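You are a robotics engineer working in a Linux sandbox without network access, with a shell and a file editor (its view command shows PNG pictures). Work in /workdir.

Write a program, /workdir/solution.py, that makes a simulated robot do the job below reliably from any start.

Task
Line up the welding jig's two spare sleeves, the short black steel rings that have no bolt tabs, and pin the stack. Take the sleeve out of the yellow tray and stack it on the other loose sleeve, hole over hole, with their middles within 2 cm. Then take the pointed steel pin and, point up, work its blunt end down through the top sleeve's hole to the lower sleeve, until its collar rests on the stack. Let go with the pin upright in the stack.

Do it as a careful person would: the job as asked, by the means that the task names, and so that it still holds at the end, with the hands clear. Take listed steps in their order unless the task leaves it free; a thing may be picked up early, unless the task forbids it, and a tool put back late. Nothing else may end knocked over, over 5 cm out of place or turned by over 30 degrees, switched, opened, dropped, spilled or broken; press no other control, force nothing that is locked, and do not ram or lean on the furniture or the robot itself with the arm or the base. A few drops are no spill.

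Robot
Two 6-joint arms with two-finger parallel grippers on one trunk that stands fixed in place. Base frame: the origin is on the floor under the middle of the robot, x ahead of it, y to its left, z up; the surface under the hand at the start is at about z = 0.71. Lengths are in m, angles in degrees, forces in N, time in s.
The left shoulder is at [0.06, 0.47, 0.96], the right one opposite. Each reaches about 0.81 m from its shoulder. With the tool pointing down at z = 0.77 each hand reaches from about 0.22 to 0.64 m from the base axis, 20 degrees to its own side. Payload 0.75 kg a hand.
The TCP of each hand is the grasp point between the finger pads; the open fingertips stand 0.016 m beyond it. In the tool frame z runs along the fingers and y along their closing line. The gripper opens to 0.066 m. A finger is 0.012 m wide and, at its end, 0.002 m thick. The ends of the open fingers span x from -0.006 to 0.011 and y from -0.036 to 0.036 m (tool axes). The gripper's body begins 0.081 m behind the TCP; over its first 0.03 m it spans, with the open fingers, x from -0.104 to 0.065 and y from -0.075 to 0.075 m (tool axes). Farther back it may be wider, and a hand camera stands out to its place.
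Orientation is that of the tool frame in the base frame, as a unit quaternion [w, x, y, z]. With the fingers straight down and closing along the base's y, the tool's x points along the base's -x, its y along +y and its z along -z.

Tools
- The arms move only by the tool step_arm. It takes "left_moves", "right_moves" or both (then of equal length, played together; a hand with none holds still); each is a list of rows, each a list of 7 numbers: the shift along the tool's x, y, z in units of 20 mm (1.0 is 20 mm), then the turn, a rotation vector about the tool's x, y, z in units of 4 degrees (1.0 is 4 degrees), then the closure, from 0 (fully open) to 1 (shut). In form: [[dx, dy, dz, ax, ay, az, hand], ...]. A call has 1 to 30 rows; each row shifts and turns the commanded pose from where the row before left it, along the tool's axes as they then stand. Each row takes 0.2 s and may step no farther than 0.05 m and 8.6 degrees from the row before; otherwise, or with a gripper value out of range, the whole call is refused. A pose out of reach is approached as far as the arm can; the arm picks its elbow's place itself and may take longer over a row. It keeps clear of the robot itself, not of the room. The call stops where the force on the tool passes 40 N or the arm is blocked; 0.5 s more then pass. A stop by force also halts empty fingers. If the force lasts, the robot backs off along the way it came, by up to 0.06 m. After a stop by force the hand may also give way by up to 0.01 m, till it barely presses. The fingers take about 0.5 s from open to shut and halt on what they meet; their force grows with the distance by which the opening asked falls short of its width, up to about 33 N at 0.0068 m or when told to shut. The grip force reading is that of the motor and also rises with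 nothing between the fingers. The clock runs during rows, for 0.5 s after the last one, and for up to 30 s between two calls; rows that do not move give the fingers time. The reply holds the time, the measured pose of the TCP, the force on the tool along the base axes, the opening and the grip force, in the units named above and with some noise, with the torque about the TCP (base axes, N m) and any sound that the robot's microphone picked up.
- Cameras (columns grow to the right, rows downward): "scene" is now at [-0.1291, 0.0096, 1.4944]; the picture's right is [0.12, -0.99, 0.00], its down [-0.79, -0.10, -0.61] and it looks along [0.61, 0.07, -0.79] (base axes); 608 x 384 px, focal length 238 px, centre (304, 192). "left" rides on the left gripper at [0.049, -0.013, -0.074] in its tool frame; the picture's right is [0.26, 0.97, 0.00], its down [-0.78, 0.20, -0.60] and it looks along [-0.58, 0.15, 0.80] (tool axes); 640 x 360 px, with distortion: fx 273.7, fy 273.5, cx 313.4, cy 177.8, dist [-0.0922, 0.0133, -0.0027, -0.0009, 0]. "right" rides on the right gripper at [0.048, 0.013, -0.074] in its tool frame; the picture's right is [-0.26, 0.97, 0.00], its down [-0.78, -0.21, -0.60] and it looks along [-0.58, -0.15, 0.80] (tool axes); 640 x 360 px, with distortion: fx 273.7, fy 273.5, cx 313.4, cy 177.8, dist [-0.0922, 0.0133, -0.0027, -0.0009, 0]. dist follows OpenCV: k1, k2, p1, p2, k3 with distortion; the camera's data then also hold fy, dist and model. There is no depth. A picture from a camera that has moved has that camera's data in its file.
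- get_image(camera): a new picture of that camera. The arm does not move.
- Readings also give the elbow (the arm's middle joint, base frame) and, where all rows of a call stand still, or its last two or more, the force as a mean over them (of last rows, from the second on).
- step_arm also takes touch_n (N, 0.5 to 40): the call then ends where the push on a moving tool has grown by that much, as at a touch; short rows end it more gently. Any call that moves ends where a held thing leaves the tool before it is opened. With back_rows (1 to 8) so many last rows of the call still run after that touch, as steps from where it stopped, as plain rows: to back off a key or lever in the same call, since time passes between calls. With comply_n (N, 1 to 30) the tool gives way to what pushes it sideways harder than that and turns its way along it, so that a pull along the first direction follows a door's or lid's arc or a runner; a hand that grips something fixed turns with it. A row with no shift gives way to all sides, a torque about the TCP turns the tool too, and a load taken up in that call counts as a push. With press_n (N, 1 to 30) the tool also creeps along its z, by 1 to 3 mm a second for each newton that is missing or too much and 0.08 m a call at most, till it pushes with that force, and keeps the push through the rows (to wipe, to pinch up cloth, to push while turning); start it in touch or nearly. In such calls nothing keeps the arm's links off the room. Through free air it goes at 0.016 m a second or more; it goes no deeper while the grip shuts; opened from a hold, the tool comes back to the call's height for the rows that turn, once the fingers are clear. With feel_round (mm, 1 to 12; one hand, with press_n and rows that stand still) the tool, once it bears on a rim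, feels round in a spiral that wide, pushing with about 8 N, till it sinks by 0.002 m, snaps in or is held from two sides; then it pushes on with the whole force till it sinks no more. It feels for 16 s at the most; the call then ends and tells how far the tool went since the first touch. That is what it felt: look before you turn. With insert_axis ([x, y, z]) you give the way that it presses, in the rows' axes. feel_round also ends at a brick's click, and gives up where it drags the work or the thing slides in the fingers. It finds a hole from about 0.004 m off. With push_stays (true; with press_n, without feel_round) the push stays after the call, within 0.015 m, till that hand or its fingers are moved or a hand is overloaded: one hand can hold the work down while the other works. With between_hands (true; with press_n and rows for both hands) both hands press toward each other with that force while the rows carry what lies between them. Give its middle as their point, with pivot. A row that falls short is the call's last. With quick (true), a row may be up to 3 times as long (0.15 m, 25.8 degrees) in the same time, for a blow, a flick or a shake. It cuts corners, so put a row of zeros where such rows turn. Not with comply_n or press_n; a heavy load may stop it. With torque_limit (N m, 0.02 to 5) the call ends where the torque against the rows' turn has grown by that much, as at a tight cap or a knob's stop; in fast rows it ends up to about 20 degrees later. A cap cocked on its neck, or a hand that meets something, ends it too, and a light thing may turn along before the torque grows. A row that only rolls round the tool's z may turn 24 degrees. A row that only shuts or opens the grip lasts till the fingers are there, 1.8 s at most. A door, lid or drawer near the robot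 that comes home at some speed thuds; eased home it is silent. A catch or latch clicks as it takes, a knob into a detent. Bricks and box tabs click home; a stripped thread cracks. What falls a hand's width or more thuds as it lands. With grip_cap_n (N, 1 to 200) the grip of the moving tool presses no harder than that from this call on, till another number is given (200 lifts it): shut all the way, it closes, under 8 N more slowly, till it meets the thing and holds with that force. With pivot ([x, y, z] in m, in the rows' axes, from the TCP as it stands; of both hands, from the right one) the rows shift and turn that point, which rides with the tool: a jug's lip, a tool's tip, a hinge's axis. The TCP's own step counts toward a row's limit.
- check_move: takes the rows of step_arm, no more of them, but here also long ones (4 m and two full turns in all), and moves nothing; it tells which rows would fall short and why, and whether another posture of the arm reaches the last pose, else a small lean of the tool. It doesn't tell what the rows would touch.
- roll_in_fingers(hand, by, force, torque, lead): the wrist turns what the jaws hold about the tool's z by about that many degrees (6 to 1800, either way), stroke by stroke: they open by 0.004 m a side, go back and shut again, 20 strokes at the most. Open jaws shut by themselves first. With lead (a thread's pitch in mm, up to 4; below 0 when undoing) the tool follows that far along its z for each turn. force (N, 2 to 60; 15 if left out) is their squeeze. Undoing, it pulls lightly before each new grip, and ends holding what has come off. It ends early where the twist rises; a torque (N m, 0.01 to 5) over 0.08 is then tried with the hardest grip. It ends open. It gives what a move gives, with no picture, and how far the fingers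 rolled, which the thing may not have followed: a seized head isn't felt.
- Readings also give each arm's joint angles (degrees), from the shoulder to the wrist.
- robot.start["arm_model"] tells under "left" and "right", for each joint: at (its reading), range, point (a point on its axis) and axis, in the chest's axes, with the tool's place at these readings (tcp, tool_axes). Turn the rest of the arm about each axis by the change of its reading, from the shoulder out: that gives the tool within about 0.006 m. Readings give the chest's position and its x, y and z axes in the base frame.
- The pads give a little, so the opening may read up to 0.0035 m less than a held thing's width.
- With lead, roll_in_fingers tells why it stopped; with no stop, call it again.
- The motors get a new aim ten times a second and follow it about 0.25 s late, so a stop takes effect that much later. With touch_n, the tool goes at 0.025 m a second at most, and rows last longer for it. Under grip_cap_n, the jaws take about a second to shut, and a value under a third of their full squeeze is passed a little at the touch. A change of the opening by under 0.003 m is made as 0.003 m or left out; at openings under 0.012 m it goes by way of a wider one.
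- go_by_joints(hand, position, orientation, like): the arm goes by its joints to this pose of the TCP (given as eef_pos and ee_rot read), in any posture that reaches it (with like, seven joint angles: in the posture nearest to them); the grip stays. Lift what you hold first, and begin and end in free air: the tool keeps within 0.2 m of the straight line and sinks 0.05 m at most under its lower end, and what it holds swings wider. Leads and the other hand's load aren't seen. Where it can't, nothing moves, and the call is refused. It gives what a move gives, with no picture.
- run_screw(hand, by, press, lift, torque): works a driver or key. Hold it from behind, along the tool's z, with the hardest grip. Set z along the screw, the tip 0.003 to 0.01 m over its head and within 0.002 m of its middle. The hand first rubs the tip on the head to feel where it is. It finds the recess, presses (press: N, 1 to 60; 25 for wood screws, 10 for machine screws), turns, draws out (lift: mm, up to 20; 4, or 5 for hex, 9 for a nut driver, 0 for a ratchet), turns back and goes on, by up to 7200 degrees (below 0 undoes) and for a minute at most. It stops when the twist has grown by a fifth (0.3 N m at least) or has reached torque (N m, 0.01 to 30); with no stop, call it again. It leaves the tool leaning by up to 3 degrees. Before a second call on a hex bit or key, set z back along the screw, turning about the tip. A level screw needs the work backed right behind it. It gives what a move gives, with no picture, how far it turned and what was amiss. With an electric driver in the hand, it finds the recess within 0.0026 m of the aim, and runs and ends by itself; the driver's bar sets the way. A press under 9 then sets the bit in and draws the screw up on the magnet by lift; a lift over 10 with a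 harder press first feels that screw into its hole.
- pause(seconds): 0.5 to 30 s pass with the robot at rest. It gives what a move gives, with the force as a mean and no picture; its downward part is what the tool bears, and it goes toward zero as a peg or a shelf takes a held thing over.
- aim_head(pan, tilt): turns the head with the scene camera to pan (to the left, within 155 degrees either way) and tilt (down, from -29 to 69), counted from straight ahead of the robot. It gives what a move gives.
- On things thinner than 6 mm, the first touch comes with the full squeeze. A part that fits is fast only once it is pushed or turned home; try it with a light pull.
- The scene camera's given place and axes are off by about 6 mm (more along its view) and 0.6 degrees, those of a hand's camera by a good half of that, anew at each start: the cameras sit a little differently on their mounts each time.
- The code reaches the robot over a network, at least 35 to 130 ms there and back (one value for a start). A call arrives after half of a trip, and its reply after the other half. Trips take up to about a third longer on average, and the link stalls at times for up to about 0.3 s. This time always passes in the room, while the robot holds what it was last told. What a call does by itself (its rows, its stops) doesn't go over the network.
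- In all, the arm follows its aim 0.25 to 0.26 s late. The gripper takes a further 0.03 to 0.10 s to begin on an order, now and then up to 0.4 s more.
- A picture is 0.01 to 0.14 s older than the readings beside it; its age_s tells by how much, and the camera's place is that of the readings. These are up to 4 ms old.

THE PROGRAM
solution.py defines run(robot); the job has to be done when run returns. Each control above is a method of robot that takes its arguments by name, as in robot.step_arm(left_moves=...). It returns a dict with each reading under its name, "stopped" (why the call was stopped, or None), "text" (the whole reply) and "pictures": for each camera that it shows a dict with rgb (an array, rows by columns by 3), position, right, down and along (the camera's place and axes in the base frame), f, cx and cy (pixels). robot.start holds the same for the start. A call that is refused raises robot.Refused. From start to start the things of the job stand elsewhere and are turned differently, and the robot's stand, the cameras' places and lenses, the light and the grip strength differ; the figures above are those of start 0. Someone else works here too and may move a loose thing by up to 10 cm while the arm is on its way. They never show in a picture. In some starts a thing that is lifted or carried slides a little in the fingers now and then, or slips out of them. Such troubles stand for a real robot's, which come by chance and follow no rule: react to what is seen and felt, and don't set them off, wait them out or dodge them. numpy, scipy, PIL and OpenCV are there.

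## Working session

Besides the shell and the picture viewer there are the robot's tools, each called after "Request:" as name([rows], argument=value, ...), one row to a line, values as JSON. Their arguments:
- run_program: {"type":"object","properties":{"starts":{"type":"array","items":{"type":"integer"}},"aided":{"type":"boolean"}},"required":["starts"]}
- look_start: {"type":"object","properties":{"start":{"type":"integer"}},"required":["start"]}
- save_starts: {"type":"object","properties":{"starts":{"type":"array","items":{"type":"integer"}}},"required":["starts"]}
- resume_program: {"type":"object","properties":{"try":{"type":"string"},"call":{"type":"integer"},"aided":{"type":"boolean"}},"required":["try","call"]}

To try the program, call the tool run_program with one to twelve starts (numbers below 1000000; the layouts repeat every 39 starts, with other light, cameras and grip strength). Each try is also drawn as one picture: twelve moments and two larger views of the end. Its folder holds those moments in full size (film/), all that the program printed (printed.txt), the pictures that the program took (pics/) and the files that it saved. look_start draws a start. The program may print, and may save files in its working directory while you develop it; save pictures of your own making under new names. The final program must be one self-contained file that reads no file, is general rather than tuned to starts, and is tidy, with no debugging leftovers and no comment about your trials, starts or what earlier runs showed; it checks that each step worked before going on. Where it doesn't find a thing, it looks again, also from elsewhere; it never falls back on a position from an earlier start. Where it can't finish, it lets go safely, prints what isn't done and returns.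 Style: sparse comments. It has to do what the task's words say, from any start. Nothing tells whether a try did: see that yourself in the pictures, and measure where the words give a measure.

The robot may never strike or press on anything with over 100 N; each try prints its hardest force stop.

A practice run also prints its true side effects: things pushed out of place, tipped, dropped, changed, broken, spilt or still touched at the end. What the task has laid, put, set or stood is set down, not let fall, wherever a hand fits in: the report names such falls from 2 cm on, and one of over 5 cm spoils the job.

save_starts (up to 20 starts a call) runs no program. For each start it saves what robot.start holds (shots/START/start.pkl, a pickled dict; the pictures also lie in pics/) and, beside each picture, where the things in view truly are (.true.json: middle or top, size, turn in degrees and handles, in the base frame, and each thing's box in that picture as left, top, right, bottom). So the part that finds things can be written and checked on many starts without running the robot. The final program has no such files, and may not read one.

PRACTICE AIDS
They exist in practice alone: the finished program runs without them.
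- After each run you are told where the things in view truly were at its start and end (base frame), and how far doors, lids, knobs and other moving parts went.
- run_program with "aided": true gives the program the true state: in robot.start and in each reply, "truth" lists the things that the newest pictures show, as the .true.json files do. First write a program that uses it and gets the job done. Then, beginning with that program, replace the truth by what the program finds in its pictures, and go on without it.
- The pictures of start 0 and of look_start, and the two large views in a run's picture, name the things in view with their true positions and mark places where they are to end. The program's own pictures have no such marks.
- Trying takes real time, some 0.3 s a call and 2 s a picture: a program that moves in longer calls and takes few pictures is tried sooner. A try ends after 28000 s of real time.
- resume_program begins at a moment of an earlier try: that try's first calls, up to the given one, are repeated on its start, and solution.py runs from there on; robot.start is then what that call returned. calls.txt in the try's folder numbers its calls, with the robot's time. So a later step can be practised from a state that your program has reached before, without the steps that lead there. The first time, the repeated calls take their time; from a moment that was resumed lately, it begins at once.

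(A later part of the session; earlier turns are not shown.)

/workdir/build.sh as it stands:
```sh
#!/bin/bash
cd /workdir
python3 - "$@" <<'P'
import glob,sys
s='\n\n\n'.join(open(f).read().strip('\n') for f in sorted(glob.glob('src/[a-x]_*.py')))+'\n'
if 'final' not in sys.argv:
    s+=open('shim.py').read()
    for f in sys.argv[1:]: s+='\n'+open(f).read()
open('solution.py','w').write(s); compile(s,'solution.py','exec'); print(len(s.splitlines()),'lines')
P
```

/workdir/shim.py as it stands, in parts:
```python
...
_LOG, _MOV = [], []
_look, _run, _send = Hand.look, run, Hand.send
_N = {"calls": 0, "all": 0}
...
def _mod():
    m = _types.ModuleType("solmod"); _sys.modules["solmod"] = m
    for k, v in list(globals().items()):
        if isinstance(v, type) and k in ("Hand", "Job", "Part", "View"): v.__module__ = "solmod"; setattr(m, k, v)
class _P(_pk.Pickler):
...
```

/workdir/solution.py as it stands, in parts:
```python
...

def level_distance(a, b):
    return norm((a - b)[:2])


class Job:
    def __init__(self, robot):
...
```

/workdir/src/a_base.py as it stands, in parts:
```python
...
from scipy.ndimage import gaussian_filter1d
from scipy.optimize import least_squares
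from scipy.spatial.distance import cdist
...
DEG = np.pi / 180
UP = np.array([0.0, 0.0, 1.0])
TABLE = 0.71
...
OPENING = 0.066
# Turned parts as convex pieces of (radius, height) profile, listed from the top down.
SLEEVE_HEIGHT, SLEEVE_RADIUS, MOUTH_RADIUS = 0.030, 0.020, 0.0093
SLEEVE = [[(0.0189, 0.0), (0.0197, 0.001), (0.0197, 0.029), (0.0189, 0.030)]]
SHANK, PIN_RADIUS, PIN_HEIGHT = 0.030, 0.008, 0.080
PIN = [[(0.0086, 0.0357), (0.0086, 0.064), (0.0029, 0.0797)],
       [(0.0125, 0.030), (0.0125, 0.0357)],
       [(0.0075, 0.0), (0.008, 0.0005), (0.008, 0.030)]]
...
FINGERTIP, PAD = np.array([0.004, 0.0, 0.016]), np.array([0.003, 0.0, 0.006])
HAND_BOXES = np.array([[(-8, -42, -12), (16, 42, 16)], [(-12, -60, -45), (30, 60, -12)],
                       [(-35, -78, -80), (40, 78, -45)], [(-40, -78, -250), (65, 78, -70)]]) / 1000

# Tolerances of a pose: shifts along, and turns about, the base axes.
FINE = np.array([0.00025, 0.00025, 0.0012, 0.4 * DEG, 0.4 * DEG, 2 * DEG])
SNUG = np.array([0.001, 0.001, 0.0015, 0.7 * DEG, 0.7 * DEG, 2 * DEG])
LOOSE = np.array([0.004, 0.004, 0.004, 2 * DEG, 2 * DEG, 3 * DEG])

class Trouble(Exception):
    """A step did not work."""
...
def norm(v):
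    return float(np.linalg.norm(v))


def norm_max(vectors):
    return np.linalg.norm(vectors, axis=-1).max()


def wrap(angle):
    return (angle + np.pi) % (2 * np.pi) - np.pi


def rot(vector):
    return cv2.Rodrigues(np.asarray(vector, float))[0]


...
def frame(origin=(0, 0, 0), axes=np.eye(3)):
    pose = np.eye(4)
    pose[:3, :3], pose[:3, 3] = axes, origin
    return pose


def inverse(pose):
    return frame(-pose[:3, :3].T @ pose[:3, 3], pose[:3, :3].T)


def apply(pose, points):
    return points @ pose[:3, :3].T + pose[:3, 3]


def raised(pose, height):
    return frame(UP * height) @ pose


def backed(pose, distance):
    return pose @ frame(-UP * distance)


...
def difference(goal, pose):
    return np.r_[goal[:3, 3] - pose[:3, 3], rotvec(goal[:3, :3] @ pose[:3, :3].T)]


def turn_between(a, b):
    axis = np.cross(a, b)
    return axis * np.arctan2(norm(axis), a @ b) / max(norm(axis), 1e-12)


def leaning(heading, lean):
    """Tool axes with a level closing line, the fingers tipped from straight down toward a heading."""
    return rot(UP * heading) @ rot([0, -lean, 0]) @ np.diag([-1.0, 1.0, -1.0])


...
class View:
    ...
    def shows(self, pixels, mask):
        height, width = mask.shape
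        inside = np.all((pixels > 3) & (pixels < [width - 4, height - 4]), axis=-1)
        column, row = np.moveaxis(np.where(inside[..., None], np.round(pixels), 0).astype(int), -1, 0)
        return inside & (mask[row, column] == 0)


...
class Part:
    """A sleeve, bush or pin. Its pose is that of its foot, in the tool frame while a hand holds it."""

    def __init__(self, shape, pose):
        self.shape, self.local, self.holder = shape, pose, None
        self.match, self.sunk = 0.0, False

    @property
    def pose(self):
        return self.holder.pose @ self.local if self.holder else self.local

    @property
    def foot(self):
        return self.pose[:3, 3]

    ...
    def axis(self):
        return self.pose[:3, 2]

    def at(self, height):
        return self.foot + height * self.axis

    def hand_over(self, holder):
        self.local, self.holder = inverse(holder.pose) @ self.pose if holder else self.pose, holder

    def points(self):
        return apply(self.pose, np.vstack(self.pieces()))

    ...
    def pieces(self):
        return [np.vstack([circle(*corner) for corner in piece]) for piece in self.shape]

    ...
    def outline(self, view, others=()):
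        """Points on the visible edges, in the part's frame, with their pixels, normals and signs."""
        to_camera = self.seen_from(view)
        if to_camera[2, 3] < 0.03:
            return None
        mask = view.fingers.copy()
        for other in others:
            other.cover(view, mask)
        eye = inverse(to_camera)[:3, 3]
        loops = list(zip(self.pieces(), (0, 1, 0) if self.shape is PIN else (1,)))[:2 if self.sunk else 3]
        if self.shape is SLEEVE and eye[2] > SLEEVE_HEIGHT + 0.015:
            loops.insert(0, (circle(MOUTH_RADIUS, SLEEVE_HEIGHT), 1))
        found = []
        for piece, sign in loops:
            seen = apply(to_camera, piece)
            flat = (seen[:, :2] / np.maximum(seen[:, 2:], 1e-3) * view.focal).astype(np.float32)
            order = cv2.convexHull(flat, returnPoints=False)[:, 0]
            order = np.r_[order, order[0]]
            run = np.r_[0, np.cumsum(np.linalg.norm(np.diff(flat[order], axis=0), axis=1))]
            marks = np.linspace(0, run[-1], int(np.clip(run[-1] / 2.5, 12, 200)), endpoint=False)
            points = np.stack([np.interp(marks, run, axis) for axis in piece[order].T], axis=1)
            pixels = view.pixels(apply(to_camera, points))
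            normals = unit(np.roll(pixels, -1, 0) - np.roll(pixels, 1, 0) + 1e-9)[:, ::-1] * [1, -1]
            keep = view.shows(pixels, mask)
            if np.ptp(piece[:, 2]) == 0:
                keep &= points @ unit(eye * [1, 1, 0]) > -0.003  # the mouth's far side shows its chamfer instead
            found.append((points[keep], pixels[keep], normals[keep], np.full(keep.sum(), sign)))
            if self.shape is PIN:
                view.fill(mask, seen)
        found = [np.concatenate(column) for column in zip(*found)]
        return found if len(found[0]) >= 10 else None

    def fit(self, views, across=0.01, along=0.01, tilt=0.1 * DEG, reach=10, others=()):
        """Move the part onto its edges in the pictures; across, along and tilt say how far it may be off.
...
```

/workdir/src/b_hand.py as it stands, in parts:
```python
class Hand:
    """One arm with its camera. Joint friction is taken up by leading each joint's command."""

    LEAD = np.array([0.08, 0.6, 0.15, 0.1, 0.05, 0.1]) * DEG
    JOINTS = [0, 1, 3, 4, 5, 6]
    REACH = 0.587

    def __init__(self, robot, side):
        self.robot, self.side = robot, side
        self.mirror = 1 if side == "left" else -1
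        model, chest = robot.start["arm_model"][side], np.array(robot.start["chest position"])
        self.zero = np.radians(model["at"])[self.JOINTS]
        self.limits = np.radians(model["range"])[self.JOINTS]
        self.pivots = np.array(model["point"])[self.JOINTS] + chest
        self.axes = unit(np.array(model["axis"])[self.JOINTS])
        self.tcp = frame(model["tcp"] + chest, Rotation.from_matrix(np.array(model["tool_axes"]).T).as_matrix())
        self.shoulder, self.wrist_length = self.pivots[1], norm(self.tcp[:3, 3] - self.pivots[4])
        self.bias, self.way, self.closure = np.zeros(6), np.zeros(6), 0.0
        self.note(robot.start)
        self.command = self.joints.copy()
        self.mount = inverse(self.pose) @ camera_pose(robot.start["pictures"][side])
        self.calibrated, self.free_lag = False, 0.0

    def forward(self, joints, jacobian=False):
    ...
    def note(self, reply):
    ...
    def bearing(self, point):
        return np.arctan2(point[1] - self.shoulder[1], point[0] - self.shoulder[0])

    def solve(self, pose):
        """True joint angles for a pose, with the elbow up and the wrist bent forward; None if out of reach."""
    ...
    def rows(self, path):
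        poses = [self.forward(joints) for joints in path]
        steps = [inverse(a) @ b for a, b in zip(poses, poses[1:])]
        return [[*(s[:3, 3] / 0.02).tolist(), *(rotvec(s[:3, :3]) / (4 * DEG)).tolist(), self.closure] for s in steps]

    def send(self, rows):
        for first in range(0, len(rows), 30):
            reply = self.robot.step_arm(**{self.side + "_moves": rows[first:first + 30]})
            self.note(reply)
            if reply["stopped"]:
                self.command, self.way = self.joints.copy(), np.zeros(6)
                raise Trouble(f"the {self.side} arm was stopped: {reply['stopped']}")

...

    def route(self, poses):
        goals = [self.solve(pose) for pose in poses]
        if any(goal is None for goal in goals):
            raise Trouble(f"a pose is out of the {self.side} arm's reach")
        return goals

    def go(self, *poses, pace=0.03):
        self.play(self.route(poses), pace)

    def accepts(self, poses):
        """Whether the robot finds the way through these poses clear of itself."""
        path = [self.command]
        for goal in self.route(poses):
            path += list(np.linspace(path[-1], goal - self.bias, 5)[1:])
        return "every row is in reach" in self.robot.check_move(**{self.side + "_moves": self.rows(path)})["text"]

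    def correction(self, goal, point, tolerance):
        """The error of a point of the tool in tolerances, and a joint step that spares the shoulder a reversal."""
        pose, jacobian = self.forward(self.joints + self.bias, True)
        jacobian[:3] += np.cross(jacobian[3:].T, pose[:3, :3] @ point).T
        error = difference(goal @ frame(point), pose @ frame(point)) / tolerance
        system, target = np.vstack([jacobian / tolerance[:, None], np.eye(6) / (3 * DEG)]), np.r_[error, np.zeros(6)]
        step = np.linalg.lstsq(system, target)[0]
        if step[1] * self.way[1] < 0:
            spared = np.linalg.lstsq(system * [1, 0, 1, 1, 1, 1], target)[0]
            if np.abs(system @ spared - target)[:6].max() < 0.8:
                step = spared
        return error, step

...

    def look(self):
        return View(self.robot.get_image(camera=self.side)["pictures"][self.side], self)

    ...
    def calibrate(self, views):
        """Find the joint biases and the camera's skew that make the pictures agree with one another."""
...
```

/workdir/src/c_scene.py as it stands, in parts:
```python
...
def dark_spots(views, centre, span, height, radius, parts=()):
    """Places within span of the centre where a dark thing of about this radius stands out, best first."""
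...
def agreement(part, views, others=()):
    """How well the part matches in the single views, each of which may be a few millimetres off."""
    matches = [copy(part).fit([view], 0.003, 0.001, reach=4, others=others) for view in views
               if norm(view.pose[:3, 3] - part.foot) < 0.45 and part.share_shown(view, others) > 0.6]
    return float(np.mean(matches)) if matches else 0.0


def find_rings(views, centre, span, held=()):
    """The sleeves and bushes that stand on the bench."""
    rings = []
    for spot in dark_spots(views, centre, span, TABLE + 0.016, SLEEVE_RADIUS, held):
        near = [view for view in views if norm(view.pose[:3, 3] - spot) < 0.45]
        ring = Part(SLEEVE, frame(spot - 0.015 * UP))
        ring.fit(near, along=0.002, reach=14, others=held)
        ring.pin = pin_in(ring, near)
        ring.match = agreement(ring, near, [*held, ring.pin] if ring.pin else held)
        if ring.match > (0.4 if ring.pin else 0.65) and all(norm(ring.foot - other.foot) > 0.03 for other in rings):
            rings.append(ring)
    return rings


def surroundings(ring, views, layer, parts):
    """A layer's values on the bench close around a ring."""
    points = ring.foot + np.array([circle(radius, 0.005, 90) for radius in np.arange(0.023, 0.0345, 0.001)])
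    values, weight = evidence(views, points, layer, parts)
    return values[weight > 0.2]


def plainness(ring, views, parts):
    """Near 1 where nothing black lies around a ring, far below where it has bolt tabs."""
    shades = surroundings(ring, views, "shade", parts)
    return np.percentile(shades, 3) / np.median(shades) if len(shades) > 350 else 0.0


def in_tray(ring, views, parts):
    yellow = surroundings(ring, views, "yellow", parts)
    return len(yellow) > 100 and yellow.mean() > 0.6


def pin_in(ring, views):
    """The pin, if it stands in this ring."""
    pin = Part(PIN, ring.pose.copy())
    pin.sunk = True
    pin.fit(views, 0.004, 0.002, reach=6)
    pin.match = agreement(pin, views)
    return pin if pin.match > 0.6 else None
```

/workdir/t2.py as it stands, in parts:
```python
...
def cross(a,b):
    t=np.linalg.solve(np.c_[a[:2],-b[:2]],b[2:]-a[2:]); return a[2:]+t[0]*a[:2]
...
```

View /workdir/runs/015_start1/film.png

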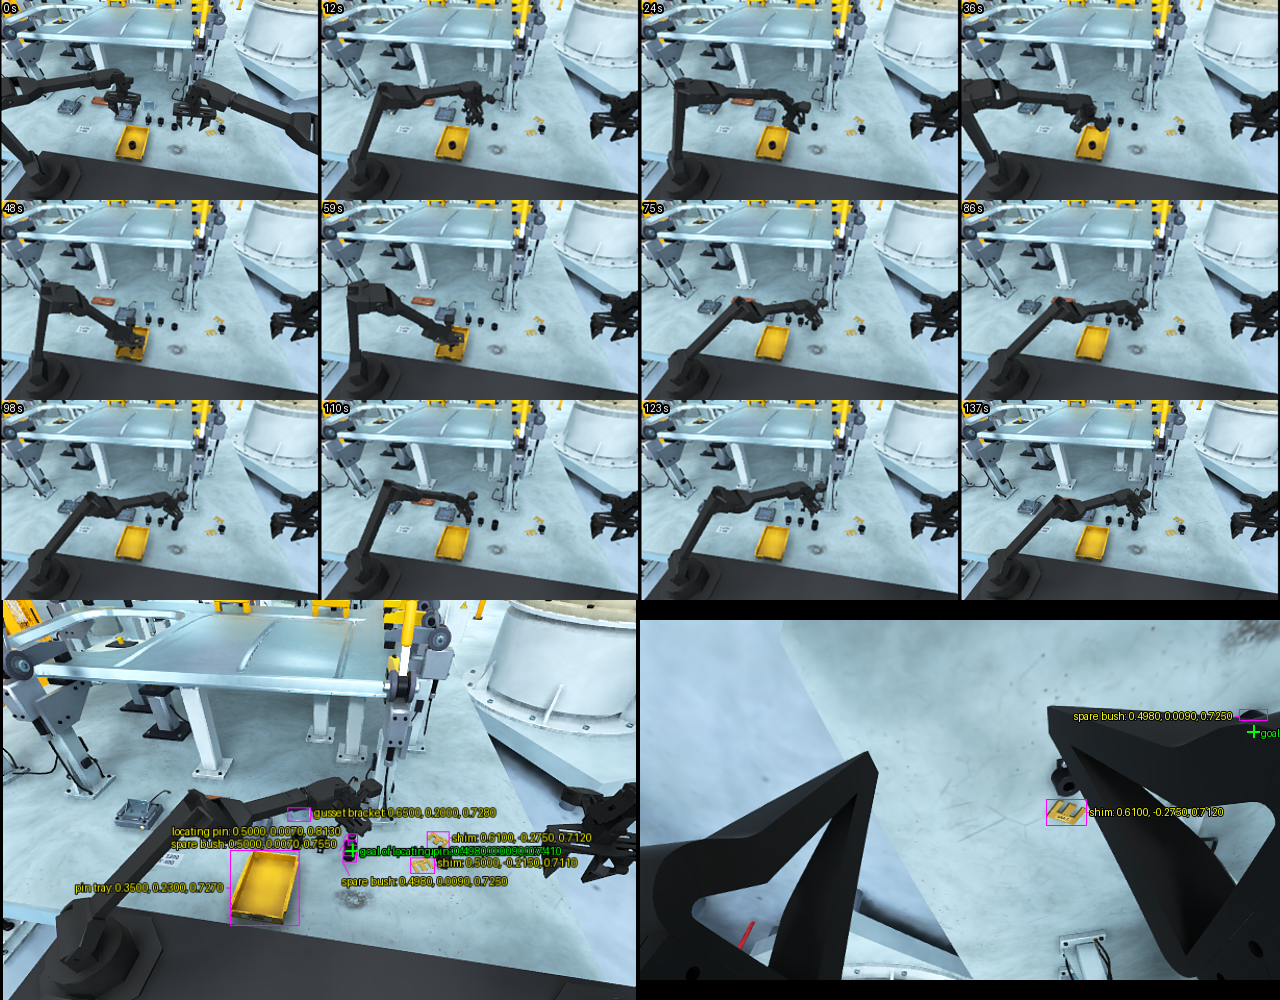

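```bash
cd /workdir; python3 - <<'E'
s=open('src/a_base.py').read()
s=s.replace("from scipy.optimize import least_squares","from scipy.optimize import least_squares, lsq_linear")
s=s.replace("""[(-35, -78, -80), (40, 78, -45)], [(-40, -78, -250), (65, 78, -70)]]) / 1000""","""[(-35, -78, -80), (40, 78, -45)], [(-104, -78, -250), (65, 78, -75)]]) / 1000""")
s=s.replace("FINE = np.array([0.00025, 0.00025, 0.0012, 0.4 * DEG, 0.4 * DEG, 2 * DEG])\n","")
s=s.replace("SNUG = np.array([0.001, 0.001, 0.0015, 0.7 * DEG, 0.7 * DEG, 2 * DEG])","SNUG = np.array([0.001, 0.001, 0.002, 1 * DEG, 1 * DEG, 2 * DEG])")
s=s.replace("LOOSE = np.array([0.004, 0.004, 0.004, 2 * DEG, 2 * DEG, 3 * DEG])","LOOSE = np.array([0.005, 0.005, 0.004, 3 * DEG, 3 * DEG, 4 * DEG])")
s=s.replace("self.match, self.sunk = 0.0, False","self.match, self.sunk = 0.0, sunk").replace("def __init__(self, shape, pose):","def __init__(self, shape, pose, sunk=0.0):")
s=s.replace('''    """A sleeve, bush or pin. Its pose is that of its foot, in the tool frame while a hand holds it."""''',
'''    """A sleeve, bush or pin. Its pose is that of its foot, in the tool frame while a hand holds it.

    Up to the height sunk, its outline is hidden by the ring that it stands in or on.
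    """''')
s=s.replace("else (1,)))[:2 if self.sunk else 3]","else (1,)))")
s=s.replace("keep = view.shows(pixels, mask)\n","keep = view.shows(pixels, mask) & (points[:, 2] >= self.sunk - 1e-6)\n")
open('src/a_base.py','w').write(s)

s=open('src/b_hand.py').read()
s=s.replace('''    """One arm with its camera. Joint friction is taken up by leading each joint's command."""

    LEAD = np.array([0.08, 0.6, 0.15, 0.1, 0.05, 0.1]) * DEG
''','''    """One arm with its camera. Moves are commanded as changes from the measured joint angles."""

''')
s=s.replace("self.bias, self.way, self.closure = np.zeros(6), np.zeros(6), 0.0","self.bias, self.closure = np.zeros(6), 0.0")
s=s.replace("self.calibrated, self.free_lag = False, 0.0","self.calibrated, self.free_lag = False, 0.4 * DEG")
a=s.index('    def send('); b=s.index('    def route(')
s=s[:a]+'''    def send(self, path):
        """Command these joint angles, one set a row."""
        for first in range(0, len(path), 30):
            piece = [self.command, *path[first:first + 30]]
            reply = self.robot.step_arm(**{self.side + "_moves": self.rows(piece)})
            self.note(reply)
            self.command = self.joints.copy() if reply["stopped"] else piece[-1]
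            if reply["stopped"]:
                raise Trouble(f"the {self.side} arm was stopped: {reply['stopped']}")

    @property
    def lag(self):
        """How far the shoulder trails its command: free_lag as it sinks freely, more as the hand bears down."""
        return self.command[1] - self.joints[1]

    def slack(self, joints):
        """The change of lag that friction asks for before the shoulder reverses; it grows with the arm's weight."""
        return 4.2 * DEG * level_distance(self.forward(joints)[:3, 3], self.shoulder) - 0.2 * DEG

    def play(self, goals, pace=0.03):
        """Go by the joints through true joint angles, at most pace a row."""
        path, now, way = [self.command], self.joints + self.bias, 0
        for goal in goals:
            lag, step = path[-1][1] - (now - self.bias)[1], goal - now
            if abs(step[1]) > 0.03 * DEG:
                way = np.sign(step[1])
                taut = self.free_lag - (0.25 * DEG if way > 0 else self.slack(now))
                if (taut - lag) * way > 0.05 * DEG:
                    path.append(path[-1] + np.eye(6)[1] * (taut - lag))
            sizes = np.abs(self.rows(np.linspace(path[-1], path[-1] + step, 9)))
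            count = 8 * max(norm_max(sizes[:, :3]) * 0.02 / pace, norm_max(sizes[:, 3:6]) * 4 / 7)
            path += list(np.linspace(path[-1], path[-1] + step, int(count) + 2)[1:])
            now = goal
        before = self.joints
        self.send(path[1:] + path[-1:])
        if way > 0 and self.joints[1] - before[1] > 0.15 * DEG:
            self.free_lag = self.lag

'''+s[b:]
a=s.index('    def correction('); b=s.index('    def look(')
s=s[:a]+'''    def error(self, goal, point):
        return difference(goal @ frame(point), self.pose @ frame(point))

    def nudge(self, goal, point, least=-np.inf):
        """One feedback step of a point of the tool toward its goal; the shoulder sinks by least or more."""
        pose, jacobian = self.forward(self.joints + self.bias, True)
        jacobian[:3] += np.cross(jacobian[3:].T, pose[:3, :3] @ point).T
        weight = 1 / np.array([0.0003, 0.0003, 0.0005, 0.6 * DEG, 0.6 * DEG, 2 * DEG])
        target = self.error(goal, point) * [0.7, 0.7, 1, 0.5, 0.5, 0.5] * weight
        bounds = (np.where(np.arange(6) == 1, least, -np.inf), np.inf)
        system = np.vstack([jacobian * weight[:, None], np.eye(6) / DEG])
        step = lsq_linear(system, np.r_[target, np.zeros(6)], bounds, method="bvls").x
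        self.play([self.joints + self.bias + step], 0.01)

    def move(self, goal, point=PAD, tolerance=LOOSE):
        """Go to a pose and work a point of the tool to within a tolerance of its place."""
        if np.abs(self.error(goal, point) / LOOSE).max() > 1.5:
            self.go(goal, pace=0.015)
        for _ in range(8):
            if np.abs(self.error(goal, point) / tolerance).max() < 1:
                break
            self.nudge(goal, point)

    def lift(self, point, height):
        """Raise a point of the tool along the vertical."""
        start = self.pose
        for _ in range(40):
            risen = -self.error(start, point)[2]
            if risen > height:
                return
            self.nudge(raised(start, risen + np.clip(risen / 2, 0.002, 0.005)), point)
        raise Trouble("the hand does not rise")

    def sink(self, goal, point, depth):
        """Lower a point of the tool along the vertical through its goal, at most by depth beyond it.

        Returns the height over the goal at which it stopped, or bore on something.
        """
        for _ in range(80):
            height = -self.error(goal, point)[2]
            if height < -depth or self.lag - self.free_lag > (0.55 if height < 0.002 else 1.0) * DEG:
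                break
            self.nudge(raised(goal, height - np.clip(height / 5, 0.001, 0.003)), point, 0.05 * DEG)
        return height

    def grip(self, opening):
        """Ease the shoulder, so that the hand stays put, and set the fingers."""
        eased = self.command - np.eye(6)[1] * max(self.lag - self.free_lag + 0.4 * DEG, 0)
        self.send([eased])
        self.closure = float(1 - opening / OPENING)
        self.send([eased] * 5)

'''+s[b:]
open('src/b_hand.py','w').write(s)

s=open('src/a_base.py').read()
s=s.replace('''def wrap(angle):''','''def level_distance(a, b):
    return norm((a - b)[:2])


def wrap(angle):''')
open('src/a_base.py','w').write(s)

s=open('src/c_scene.py').read()
a=s.index('def find_rings('); b=s.index('def surroundings(')
s=s[:a]+'''def find_rings(views, centre, span, held=(), level=0):
    """The sleeves and bushes that stand on the bench (level 0) or on another one (level 1)."""
    rings = []
    for spot in dark_spots(views, centre, span, TABLE + 0.016 + level * SLEEVE_HEIGHT, SLEEVE_RADIUS, held):
        near = [view for view in views if norm(view.pose[:3, 3] - spot) < 0.45]
        ring = Part(SLEEVE, frame(spot - 0.015 * UP), level * SEAM)
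        ring.fit(near, along=0.002, reach=14, others=held)
        ring.pin = pin_in(ring, near)
        ring.match = agreement(ring, near, [*held, ring.pin] if ring.pin else held)
        if (ring.match > (0.4 if ring.pin else 0.65) and abs(ring.foot[2] - spot[2] + 0.015) < 0.012
                and all(norm(ring.foot - other.foot) > 0.03 for other in rings)):
            rings.append(ring)
    return rings


'''+s[b:]
s=s.replace("""    pin = Part(PIN, ring.pose.copy())
    pin.sunk = True
""","""    pin = Part(PIN, ring.pose.copy(), SHANK)
""")
open('src/c_scene.py','w').write(s)
s=open('src/a_base.py').read()
s=s.replace("SLEEVE_HEIGHT, SLEEVE_RADIUS, MOUTH_RADIUS = 0.030, 0.020, 0.0093","SLEEVE_HEIGHT, SLEEVE_RADIUS, MOUTH_RADIUS, SEAM = 0.030, 0.020, 0.0093, 0.002")
open('src/a_base.py','w').write(s)
E
cat > src/d_job.py <<'E'
# Poses (x, y, z, heading, lean) of the left tool that sweep the bench and vary every wrist joint.
SWEEP = [(0.38, 0.17, 0.91, 0, -25), (0.36, 0.15, 0.94, 10, -30), (0.42, 0.14, 0.91, -35, 30),
         (0.41, 0.14, 0.88, -60, -10), (0.24, 0.01, 0.88, -10, -15), (0.29, 0.03, 0.90, -110, -20),
         (0.37, 0.04, 0.88, -115, -15), (0.36, -0.03, 0.87, -120, 30), (0.37, 0.08, 0.87, -105, 30),
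         (0.38, 0.31, 0.88, -150, -25), (0.39, 0.34, 0.91, -145, -25), (0.33, 0.27, 0.89, -110, -20)]
SLEEVE_GRIP, PIN_GRIP = 0.019, 0.05


def pad_at(point, axes):
    return frame(point - axes @ PAD, axes)


def clearance(tool, points):
    """The least distance from the hand to the points."""
    local = apply(inverse(tool), points)[:, None]
    outside = np.maximum(np.maximum(HAND_BOXES[:, 0] - local, local - HAND_BOXES[:, 1]), 0)
    return np.linalg.norm(outside, axis=-1).min()


def rests(part, ring, height, play):
    """Whether a part's foot is at this height of a ring, on its axis to within the play."""
    return (not part.holder and level_distance(part.foot, ring.foot) < play
            and abs(part.foot[2] - ring.at(height)[2]) < 0.006 and part.axis[2] > 0.99)


class Job:
    def __init__(self, robot):
        self.hand, self.idle = Hand(robot, "left"), Hand(robot, "right")
        self.upper = self.lower = self.pin = self.held = self.socket = None
        self.bushes, self.lost = [], []

    # Looking

    def survey(self):
        hand, views = self.hand, []
        for x, y, z, heading, lean in SWEEP:
            hand.go(frame((x, y * hand.mirror, z), leaning(heading * DEG * hand.mirror, lean * DEG)))
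            views.append(hand.look())
        if not hand.calibrated and not hand.calibrate(views):
            raise Trouble("the hand's camera could not be calibrated")
        rings = find_rings(views, (0.45, 0.05 * hand.mirror), 0.4)
        parts = rings + [ring.pin for ring in rings if ring.pin]
        plain = [ring for ring in rings if plainness(ring, views, parts) > 0.42]
        self.bushes = [ring for ring in rings if ring not in plain]
        self.upper = next((ring for ring in plain if in_tray(ring, views, parts)), None)
        self.lower = next((ring for ring in plain if not in_tray(ring, views, parts)), None)
        self.socket = next((ring for ring in rings if ring.pin), None)
        if None in (self.upper, self.lower, self.socket):
            raise Trouble("the sleeves and the pin were not all found")
        self.pin = self.socket.pin

    def search(self):
        """Look around the place where a part was last seen."""
        hand, part, views = self.hand, self.lost[0], []
        held = [self.held] if self.held else []
        for turn, back in ((0, 0.14), (-45, 0.1), (35, 0.1), (0, 0.03), (-70, 0.16)):
            heading = hand.bearing(part.foot) + turn * DEG * hand.mirror
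            place = [*part.foot[:2] - back * np.array([np.cos(heading), np.sin(heading)]), TABLE + 0.13]
            poses = [frame(place, leaning(heading, lean * DEG)) for lean in (0, 12, 24, 36)]
            pose = next((pose for pose in poses if hand.solve(pose) is not None and hand.accepts([pose])), None)
            if pose is None:
                continue
            self.travel(pose)
            views.append(hand.look())
            if len(views) < 2:
                continue
            rings = find_rings(views, part.foot, 0.16, held)
            known = [other for other in self.things() if other.shape is SLEEVE and not other.holder]
            for ring in rings:
                if all(norm(ring.foot - other.foot) > 0.03 for other in known) and plainness(ring, views, rings + held) > 0.42:
                    part.local, part.sunk = ring.local, ring.sunk
                    self.lost.remove(part)
                    return
        raise Trouble("a part was not found again")

    def things(self, *without):
        parts = (self.pin, self.upper, self.lower, *self.bushes)
        return [part for part in parts if part and part not in without and part not in self.lost]

    def track(self, part, view, reach):
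        """Measure a standing part afresh; it has to be close to where it was."""
        others = [other for other in self.things(part, *self.bushes)
                  if other.holder or other.foot[2] > part.foot[2] + (-0.02 if other.shape is PIN else 0.02)]
        fitted = Part(part.shape, frame(part.foot), part.sunk)
        if fitted.fit([view], 0.01, 0.003, reach=reach, others=others) < 0.55:
            self.lost.append(part)
            raise Trouble("a part is not where it was")
        part.local = frame(fitted.foot)

    def track_held(self, view, *behind):
        """Measure how the held part sits in the fingers."""
        part = self.held
        for reach in (5, 14, 30):
            fitted = copy(part)
            if fitted.fit([view], 0.005, 0.005, 5 * DEG, reach, behind) > 0.65:
                if not behind or norm_max(fitted.points() - part.points()) > 0.0007:
                    part.local = fitted.local
                return
        raise Trouble("the held part is not where it was in the fingers")

    # Planning

    def postures(self, point, lean):
        """Headings from which the pads reach a point at this lean, with their costs, best first."""
        hand, obstacles, found = self.hand, self.obstacles(), []
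        obstacles = obstacles[np.linalg.norm((obstacles - point)[:, :2], axis=1) > 0.025]
        for turn in np.arange(-110, 61, 10) * DEG * hand.mirror:
            pose = pad_at(point, leaning(hand.bearing(point) + turn, lean))
            poses = [backed(pose, 0.07), raised(pose, 0.04), pose]
            joints = [hand.solve(p) for p in poses]
            stretch = norm(backed(pose, hand.wrist_length)[:3, 3] - hand.shoulder)
            if any(q is None for q in joints) or stretch > hand.REACH:
                continue
            bend, room = min(q[4] for q in joints), min(clearance(p, obstacles) for p in poses)
            if bend > 13 * DEG and room > 0.008:
                cost = ((turn / (50 * DEG)) ** 2 + (max(28 * DEG - bend, 0) / (10 * DEG)) ** 2
                        + (max(stretch - 0.56, 0) / 0.015) ** 2 + (max(0.03 - room, 0) / 0.01) ** 2)
                found.append((cost, hand.bearing(point) + turn))
        return sorted(found)

    def plan(self, points, leans):
        """One lean for all the points, and a heading for each."""
        options = {lean: [self.postures(point, lean) for point in points] for lean in leans}
        while True:
            costs = {lean: sum(found[0][0] for found in lists) + ((lean - 18 * DEG) / (10 * DEG)) ** 2
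                     for lean, lists in options.items() if all(lists)}
            if not costs:
                raise Trouble("no posture of the arm reaches the part")
            lean = min(costs, key=costs.get)
            for point, found in zip(points, options[lean]):
                pose = pad_at(point - [0.008, 0, 0], leaning(found[0][1], lean))
                if not self.hand.accepts([raised(pose, 0.15), backed(pose, 0.07), pose]):
                    found.pop(0)
                    break
            else:
                return lean, [found[0][1] for found in options[lean]]

    def obstacles(self):
        return np.vstack([part.points()[::4] for part in self.things(self.held)])

    def travel(self, goal):
        """Go to a pose on the lowest way that clears everything."""
        hand, obstacles = self.hand, self.obstacles()
        load = apply(self.held.local, np.vstack(self.held.pieces())[::4]) if self.held else FINGERTIP[None]
        for level in np.arange(0.78, 1.0, 0.015):
            poses = [raised(pose, max(level - pose[2, 3], 0)) for pose in (hand.pose, goal)]
            ends = [hand.solve(pose) for pose in poses]
            if any(joints is None for joints in ends):
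                continue
            way = [hand.forward(joints) for joints in np.linspace(*ends, 16)]
            carried = np.vstack([apply(pose, load) for pose in way])
            if (carried[:, 2].min() > TABLE + 0.052 and cdist(carried, obstacles).min() > 0.018
                    and min(clearance(pose, obstacles) for pose in way) > 0.018 and hand.accepts(poses + [goal])):
                hand.move(poses[0])
                hand.go(poses[1], goal, pace=0.02 if self.held else 0.03)
                return
        raise Trouble("there is no clear way")

    # Handling

    def take(self, part, height, axes):
        hand = self.hand
        self.travel(backed(pad_at(part.at(height), axes), 0.07))
        for distance, reach, tolerance in ((0.03, 20, LOOSE), (0.0, 8, SNUG), (0.0, 8, SNUG)):
            self.track(part, hand.look(), reach)
            hand.move(backed(pad_at(part.at(height), axes), distance), PAD, tolerance)
        hand.grip(0)
        part.hand_over(hand)
        self.held = part
        if abs(hand.gap - (0.0165 if part.shape is PIN else 0.04)) > 0.003:
            self.let_go()
            raise Trouble("the grip missed")
        hand.lift(part.local[:3, 3], 0.036 if part.shape is PIN else 0.012)
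        part.sunk = 0.0
        self.track_held(hand.look())

    @property
    def lean(self):
        """The lean of the tool that holds the held part upright."""
        return np.arctan2(-self.held.local[0, 2], -self.held.local[2, 2])

    def over(self, foot, heading):
        """The tool's pose that stands the held part upright on a point."""
        axes, local = leaning(heading, self.lean), self.held.local
        axes = rot(turn_between(axes @ local[:3, 2], UP)) @ axes
        return frame(foot - axes @ local[:3, 3], axes)

    def land(self, ring):
        """Lower the held part onto the top of a ring, axis on axis; returns the heading and where it stopped."""
        hand, part = self.hand, self.held
        grip = PIN_GRIP if part.shape is PIN else SLEEVE_GRIP
        heading = self.plan([ring.at(SLEEVE_HEIGHT + grip)], [self.lean])[1][0]
        self.travel(backed(self.over(ring.at(SLEEVE_HEIGHT + 0.01), heading), 0.05) @ frame((0.02, 0, 0)))
        for gap, reach, tolerance in ((0.016, 20, LOOSE), (0.007, 10, SNUG), (None, 6, None)):
            view = hand.look()
            self.track_held(view, *([ring] if part.shape is SLEEVE else []))
            self.track(ring, view, reach)
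            if gap:
                hand.move(self.over(ring.at(SLEEVE_HEIGHT + gap), heading), part.local[:3, 3], tolerance)
        return heading, hand.sink(self.over(ring.at(SLEEVE_HEIGHT), heading), part.local[:3, 3], 0.006)

    def let_go(self):
        hand = self.hand
        self.held.hand_over(None)
        self.held = None
        hand.grip(OPENING)
        hand.move(backed(hand.pose, 0.04))

    def stack(self):
        hand, upper, lower = self.hand, self.upper, self.lower
        if not self.held:
            lean, headings = self.plan([upper.at(SLEEVE_GRIP), lower.at(SLEEVE_HEIGHT + SLEEVE_GRIP)], np.arange(14, 39, 4) * DEG)
            self.take(upper, SLEEVE_GRIP, leaning(headings[0], lean))
        if abs(self.land(lower)[1]) > 0.004:
            raise Trouble("the sleeve did not come to rest on the other one")
        upper.sunk = SEAM
        self.let_go()
        view = hand.look()
        self.track(upper, view, 8)
        self.track(lower, view, 8)

    def insert(self):
        hand, pin, upper, lower = self.hand, self.pin, self.upper, self.lower
        if not self.held:
            lean, headings = self.plan([pin.at(PIN_GRIP), upper.at(SLEEVE_HEIGHT + PIN_GRIP)], np.arange(14, 47, 4) * DEG)
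            self.take(pin, PIN_GRIP, leaning(headings[0], lean))
        heading, height = self.land(upper)
        if height > -0.005:
            raise Trouble("the pin missed the hole")
        seat = upper.foot * UP + lower.foot * [1, 1, 0]
        if abs(hand.sink(self.over(seat, heading), pin.local[:3, 3], 0.006)) > 0.004:
            raise Trouble("the pin's collar did not come to rest on the stack")
        pin.sunk = SHANK
        self.let_go()
        view = hand.look()
        for part in (pin, upper, lower):
            self.track(part, view, 8)

    def recover(self):
        """Free the hand after a step that failed."""
        hand, part = self.hand, self.held
        if part and hand.gap < 0.006:
            part.hand_over(None)
            self.held = None
            self.lost.append(part)
            hand.grip(OPENING)
        if hand.pose[2, 3] < TABLE + 0.11:
            hand.lift(part.local[:3, 3] if self.held else PAD, min(TABLE + 0.115 - hand.pose[2, 3], 0.035))

    def advance(self):
        """Take the next step; True once the job is done."""
        if self.pin is None:
            self.survey()
        elif self.lost:
            self.search()
        elif not rests(self.upper, self.lower, SLEEVE_HEIGHT, 0.004):
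            self.stack()
        elif not rests(self.pin, self.upper, 0, 0.004):
            self.insert()
        else:
            return True
        return False


def run(robot):
    job = Job(robot)
    job.idle.go(frame((0.3, 0.4 * job.idle.mirror, 1.0), leaning(0, 0)))
    for _ in range(10):
        try:
            if job.advance():
                break
        except (Trouble, robot.Refused) as trouble:
            print(trouble)
            job.recover()
    job.hand.go(raised(backed(job.hand.pose, 0.04), 0.06))
E
cat > devhooks.py <<'E'
def _wrap(cls, name, after=None, before=None):
    if not hasattr(cls, name): return
    f = getattr(cls, name)
    def g(self, *a, **k):
        if before: before(self, *a, **k)
        try: r = f(self, *a, **k)
        except Trouble as t:
            _say("  !", name, t, "view", len(_LOG) - 1, "call", _N["all"]); raise
        if after: after(self, r, *a, **k)
        return r
    setattr(cls, name, g)
_F = open("dev.txt", "w")
def _say(*a): print(*a, file=_F, flush=True)
def _nm(j, p): return "pin" if p is j.pin else "upper" if p is j.upper else "lower" if p is j.lower else "?"
def _send2(self, path):
    _N["calls"] += 1
    try: _send(self, path)
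    finally: _MOV.append((self.side, self.command.copy(), self.joints.copy(), len(path), "", self.gap, len(_LOG)))
    if _N["last"]["stopped"] or "sound" in _N["last"]["text"] or "heard" in _N["last"]["text"]: _say("TEXT", [l for l in _N["last"]["text"].splitlines() if "ound" in l or "heard" in l])
Hand.send = _send2
def _m(view): return _LOG[view.index]["fits"][-1][3]
def _tr(j, r, part, view, reach):
    s = ""
    if j.held: s = "rel %s" % ((j.held.foot - part.at(.03)) * 1e3)
    _say("  v%d %s %s m %.2f %s" % (view.index, _nm(j, part), (part.foot * 1e3).round(1), _m(view), s))
_wrap(Job, "track", _tr)
def _th(j, r, view, *b):
    l = j.held.local
    _say("  v%d held %s ax %s m %.2f gap %.4f" % (view.index, (l[:3, 3] * 1e3).round(1), np.degrees([np.arctan2(-l[0, 2], -l[2, 2]), l[1, 2]]).round(1), _m(view), j.hand.gap))
_wrap(Job, "track_held", _th)
_wrap(Job, "plan", lambda j, r, *a: _say("plan", np.degrees(r[0]).round(1), np.degrees(r[1])))
def _sb(h, *a): _N["c0"] = _N["calls"]
def _er(h, goal, point): return h.error(goal, point) * np.repeat([1e3, 57.3], 3)
_wrap(Hand, "move", lambda h, r, goal, point=PAD, tol=LOOSE: _say("    move", _N["calls"] - _N["c0"], _er(h, goal, point)) if tol is SNUG or _N["calls"] - _N["c0"] > 4 else None, _sb)
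_wrap(Hand, "sink", lambda h, r, goal, point, d: _say("    sink", _N["calls"] - _N["c0"], _er(h, goal, point), "lag %.2f %.2f" % (np.degrees(h.lag), np.degrees(h.free_lag))), _sb)
_wrap(Hand, "lift", lambda h, r, *a: _say("    lift", _N["calls"] - _N["c0"]), _sb)
_wrap(Hand, "grip", lambda h, r, o: _say("    grip", o, h.gap))
_wrap(Hand, "calibrate", lambda h, r, v: _say("cal", r, np.degrees(h.bias)))
_wrap(Job, "survey", lambda j, r: _say("survey", [(_nm(j, p), (p.foot * 1e3).round().tolist(), round(p.match, 2)) for p in j.things()]))
_wrap(Job, "search", lambda j, r: _say("search", [(_nm(j, p), (p.foot * 1e3).round().tolist()) for p in j.things(*j.bushes)]))
def _adv(j):
    _N["adv"] = _N.get("adv", 0) + 1
    _mod(); _P(open("ck_%d.pkl" % _N["all"], "wb")).dump((j, _N["all"], _N["start"])); _say("== advance, call", _N["all"])
_wrap(Job, "advance", None, _adv)
_wrap(Job, "take"); _wrap(Job, "travel")
E
cat > res.py <<'E'
import sys,glob
for r in sys.argv[1:]:
    for d in sorted(glob.glob(f'/workdir/runs/{r}*')):
        print('#####',d.split('/')[-1]); print(open(d+'/dev.txt').read(), open(d+'/printed.txt').read())
E
./build.sh
```

```text
985 lines
```

Request:
run_program(starts=[1,6,13], aided=true)

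```text
start 1: the program ran to its end; ended at 137 s after 127 calls; force stops 0; side effects: pin is still touched; picture: runs/020_start1/film.png
truly, at the start (base frame, m): spare bush middle [0.33, 0.23, 0.729], turned -90.0 degrees; spare bush middle [0.498, 0.009, 0.725], turned -25.0 degrees; locating pin middle [0.53, 0.18, 0.75], turned -90.0 degrees; pin tray middle [0.35, 0.23, 0.727], turned -90.0 degrees; shim middle [0.5, -0.215, 0.711], turned -65.0 degrees; gusset bracket middle [0.65, 0.2, 0.728], turned -78.0 degrees
truly, at the end (base frame, m): spare bush middle [0.498, 0.008, 0.755], turned -137.0 degrees; spare bush middle [0.498, 0.009, 0.725], turned -25.0 degrees; locating pin middle [0.514, 0.193, 0.906], turned -90.0 degrees; gusset bracket middle [0.65, 0.2, 0.728], turned -78.0 degrees; pin tray middle [0.35, 0.23, 0.727], turned -90.0 degrees; shim middle [0.5, -0.215, 0.711], turned -65.0 degrees; shim middle [0.61, -0.275, 0.712], turned -125.0 degrees
a part is not where it was
a pose is out of the left arm's reach
a pose is out of the left arm's reach
a pose is out of the left arm's reach
a pose is out of the left arm's reach
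a pose is out of the left arm's reach
a pose is out of the left arm's reach

start 6: the program ran to its end; ended at 45 s after 26 calls; force stops 0; side effects: none; picture: runs/020_start6/film.png
truly, at the start (base frame, m): spare bush middle [0.33, 0.13, 0.729], turned -90.0 degrees; spare bush middle [0.46, -0.107, 0.725], turned 0.0 degrees; locating pin middle [0.53, 0.08, 0.75], turned -90.0 degrees; pin tray middle [0.35, 0.13, 0.727], turned -90.0 degrees; shim middle [0.5, -0.315, 0.711], turned -65.0 degrees; gusset bracket middle [0.65, 0.1, 0.728], turned -78.0 degrees; shim middle [0.61, -0.375, 0.712], turned -125.0 degrees; front right hand clamp middle [0.773, -0.169, 1.195], turned to -0.0 degrees (shut 0.0, open 75.0)
truly, at the end (base frame, m): spare bush middle [0.33, 0.13, 0.729], turned -90.0 degrees; spare bush middle [0.46, -0.107, 0.725], turned 0.0 degrees; locating pin middle [0.53, 0.08, 0.75], turned -90.0 degrees; pin tray middle [0.35, 0.13, 0.727], turned -90.0 degrees; shim middle [0.5, -0.315, 0.711], turned -65.0 degrees; shim middle [0.61, -0.375, 0.712], turned -125.0 degrees
truly, parts that move: front right hand clamp turns from 0 (shut) to 75 (open) degrees: -0 at the start, -0 to -0 on the way, -0 at the end
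no posture of the arm reaches the part
no posture of the arm reaches the part
no posture of the arm reaches the part
no posture of the arm reaches the part
no posture of the arm reaches the part
no posture of the arm reaches the part
no posture of the arm reaches the part
no posture of the arm reaches the part
no posture of the arm reaches the part

start 13: the program ran to its end; ended at 186 s after 360 calls; force stops 0; side effects: none; picture: runs/020_start13/film.png
truly, at the start (base frame, m): spare bush middle [0.23, 0.13, 0.729], turned -90.0 degrees; spare bush middle [0.228, -0.082, 0.725], turned -116.0 degrees; locating pin middle [0.43, 0.08, 0.75], turned -90.0 degrees; shim middle [0.4, -0.315, 0.711], turned -65.0 degrees; pin tray middle [0.25, 0.13, 0.727], turned -90.0 degrees; front right hand clamp middle [0.673, -0.169, 1.195], turned to -0.0 degrees (shut 0.0, open 75.0); shim middle [0.51, -0.375, 0.712], turned -125.0 degrees; gusset bracket middle [0.55, 0.1, 0.728], turned -78.0 degrees
truly, at the end (base frame, m): spare bush middle [0.229, -0.084, 0.755], turned -91.0 degrees; spare bush middle [0.228, -0.082, 0.725], turned -115.0 degrees; locating pin middle [0.229, -0.084, 0.78], turned -116.0 degrees; pin tray middle [0.25, 0.13, 0.727], turned -90.0 degrees; shim middle [0.4, -0.315, 0.711], turned -65.0 degrees; shim middle [0.51, -0.375, 0.712], turned -125.0 degrees; gusset bracket middle [0.55, 0.1, 0.728], turned -78.0 degrees
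truly, parts that move: front right hand clamp turns from 0 (shut) to 75 (open) degrees: -0 at the start, -0 to -0 on the way, -0 at the end
```

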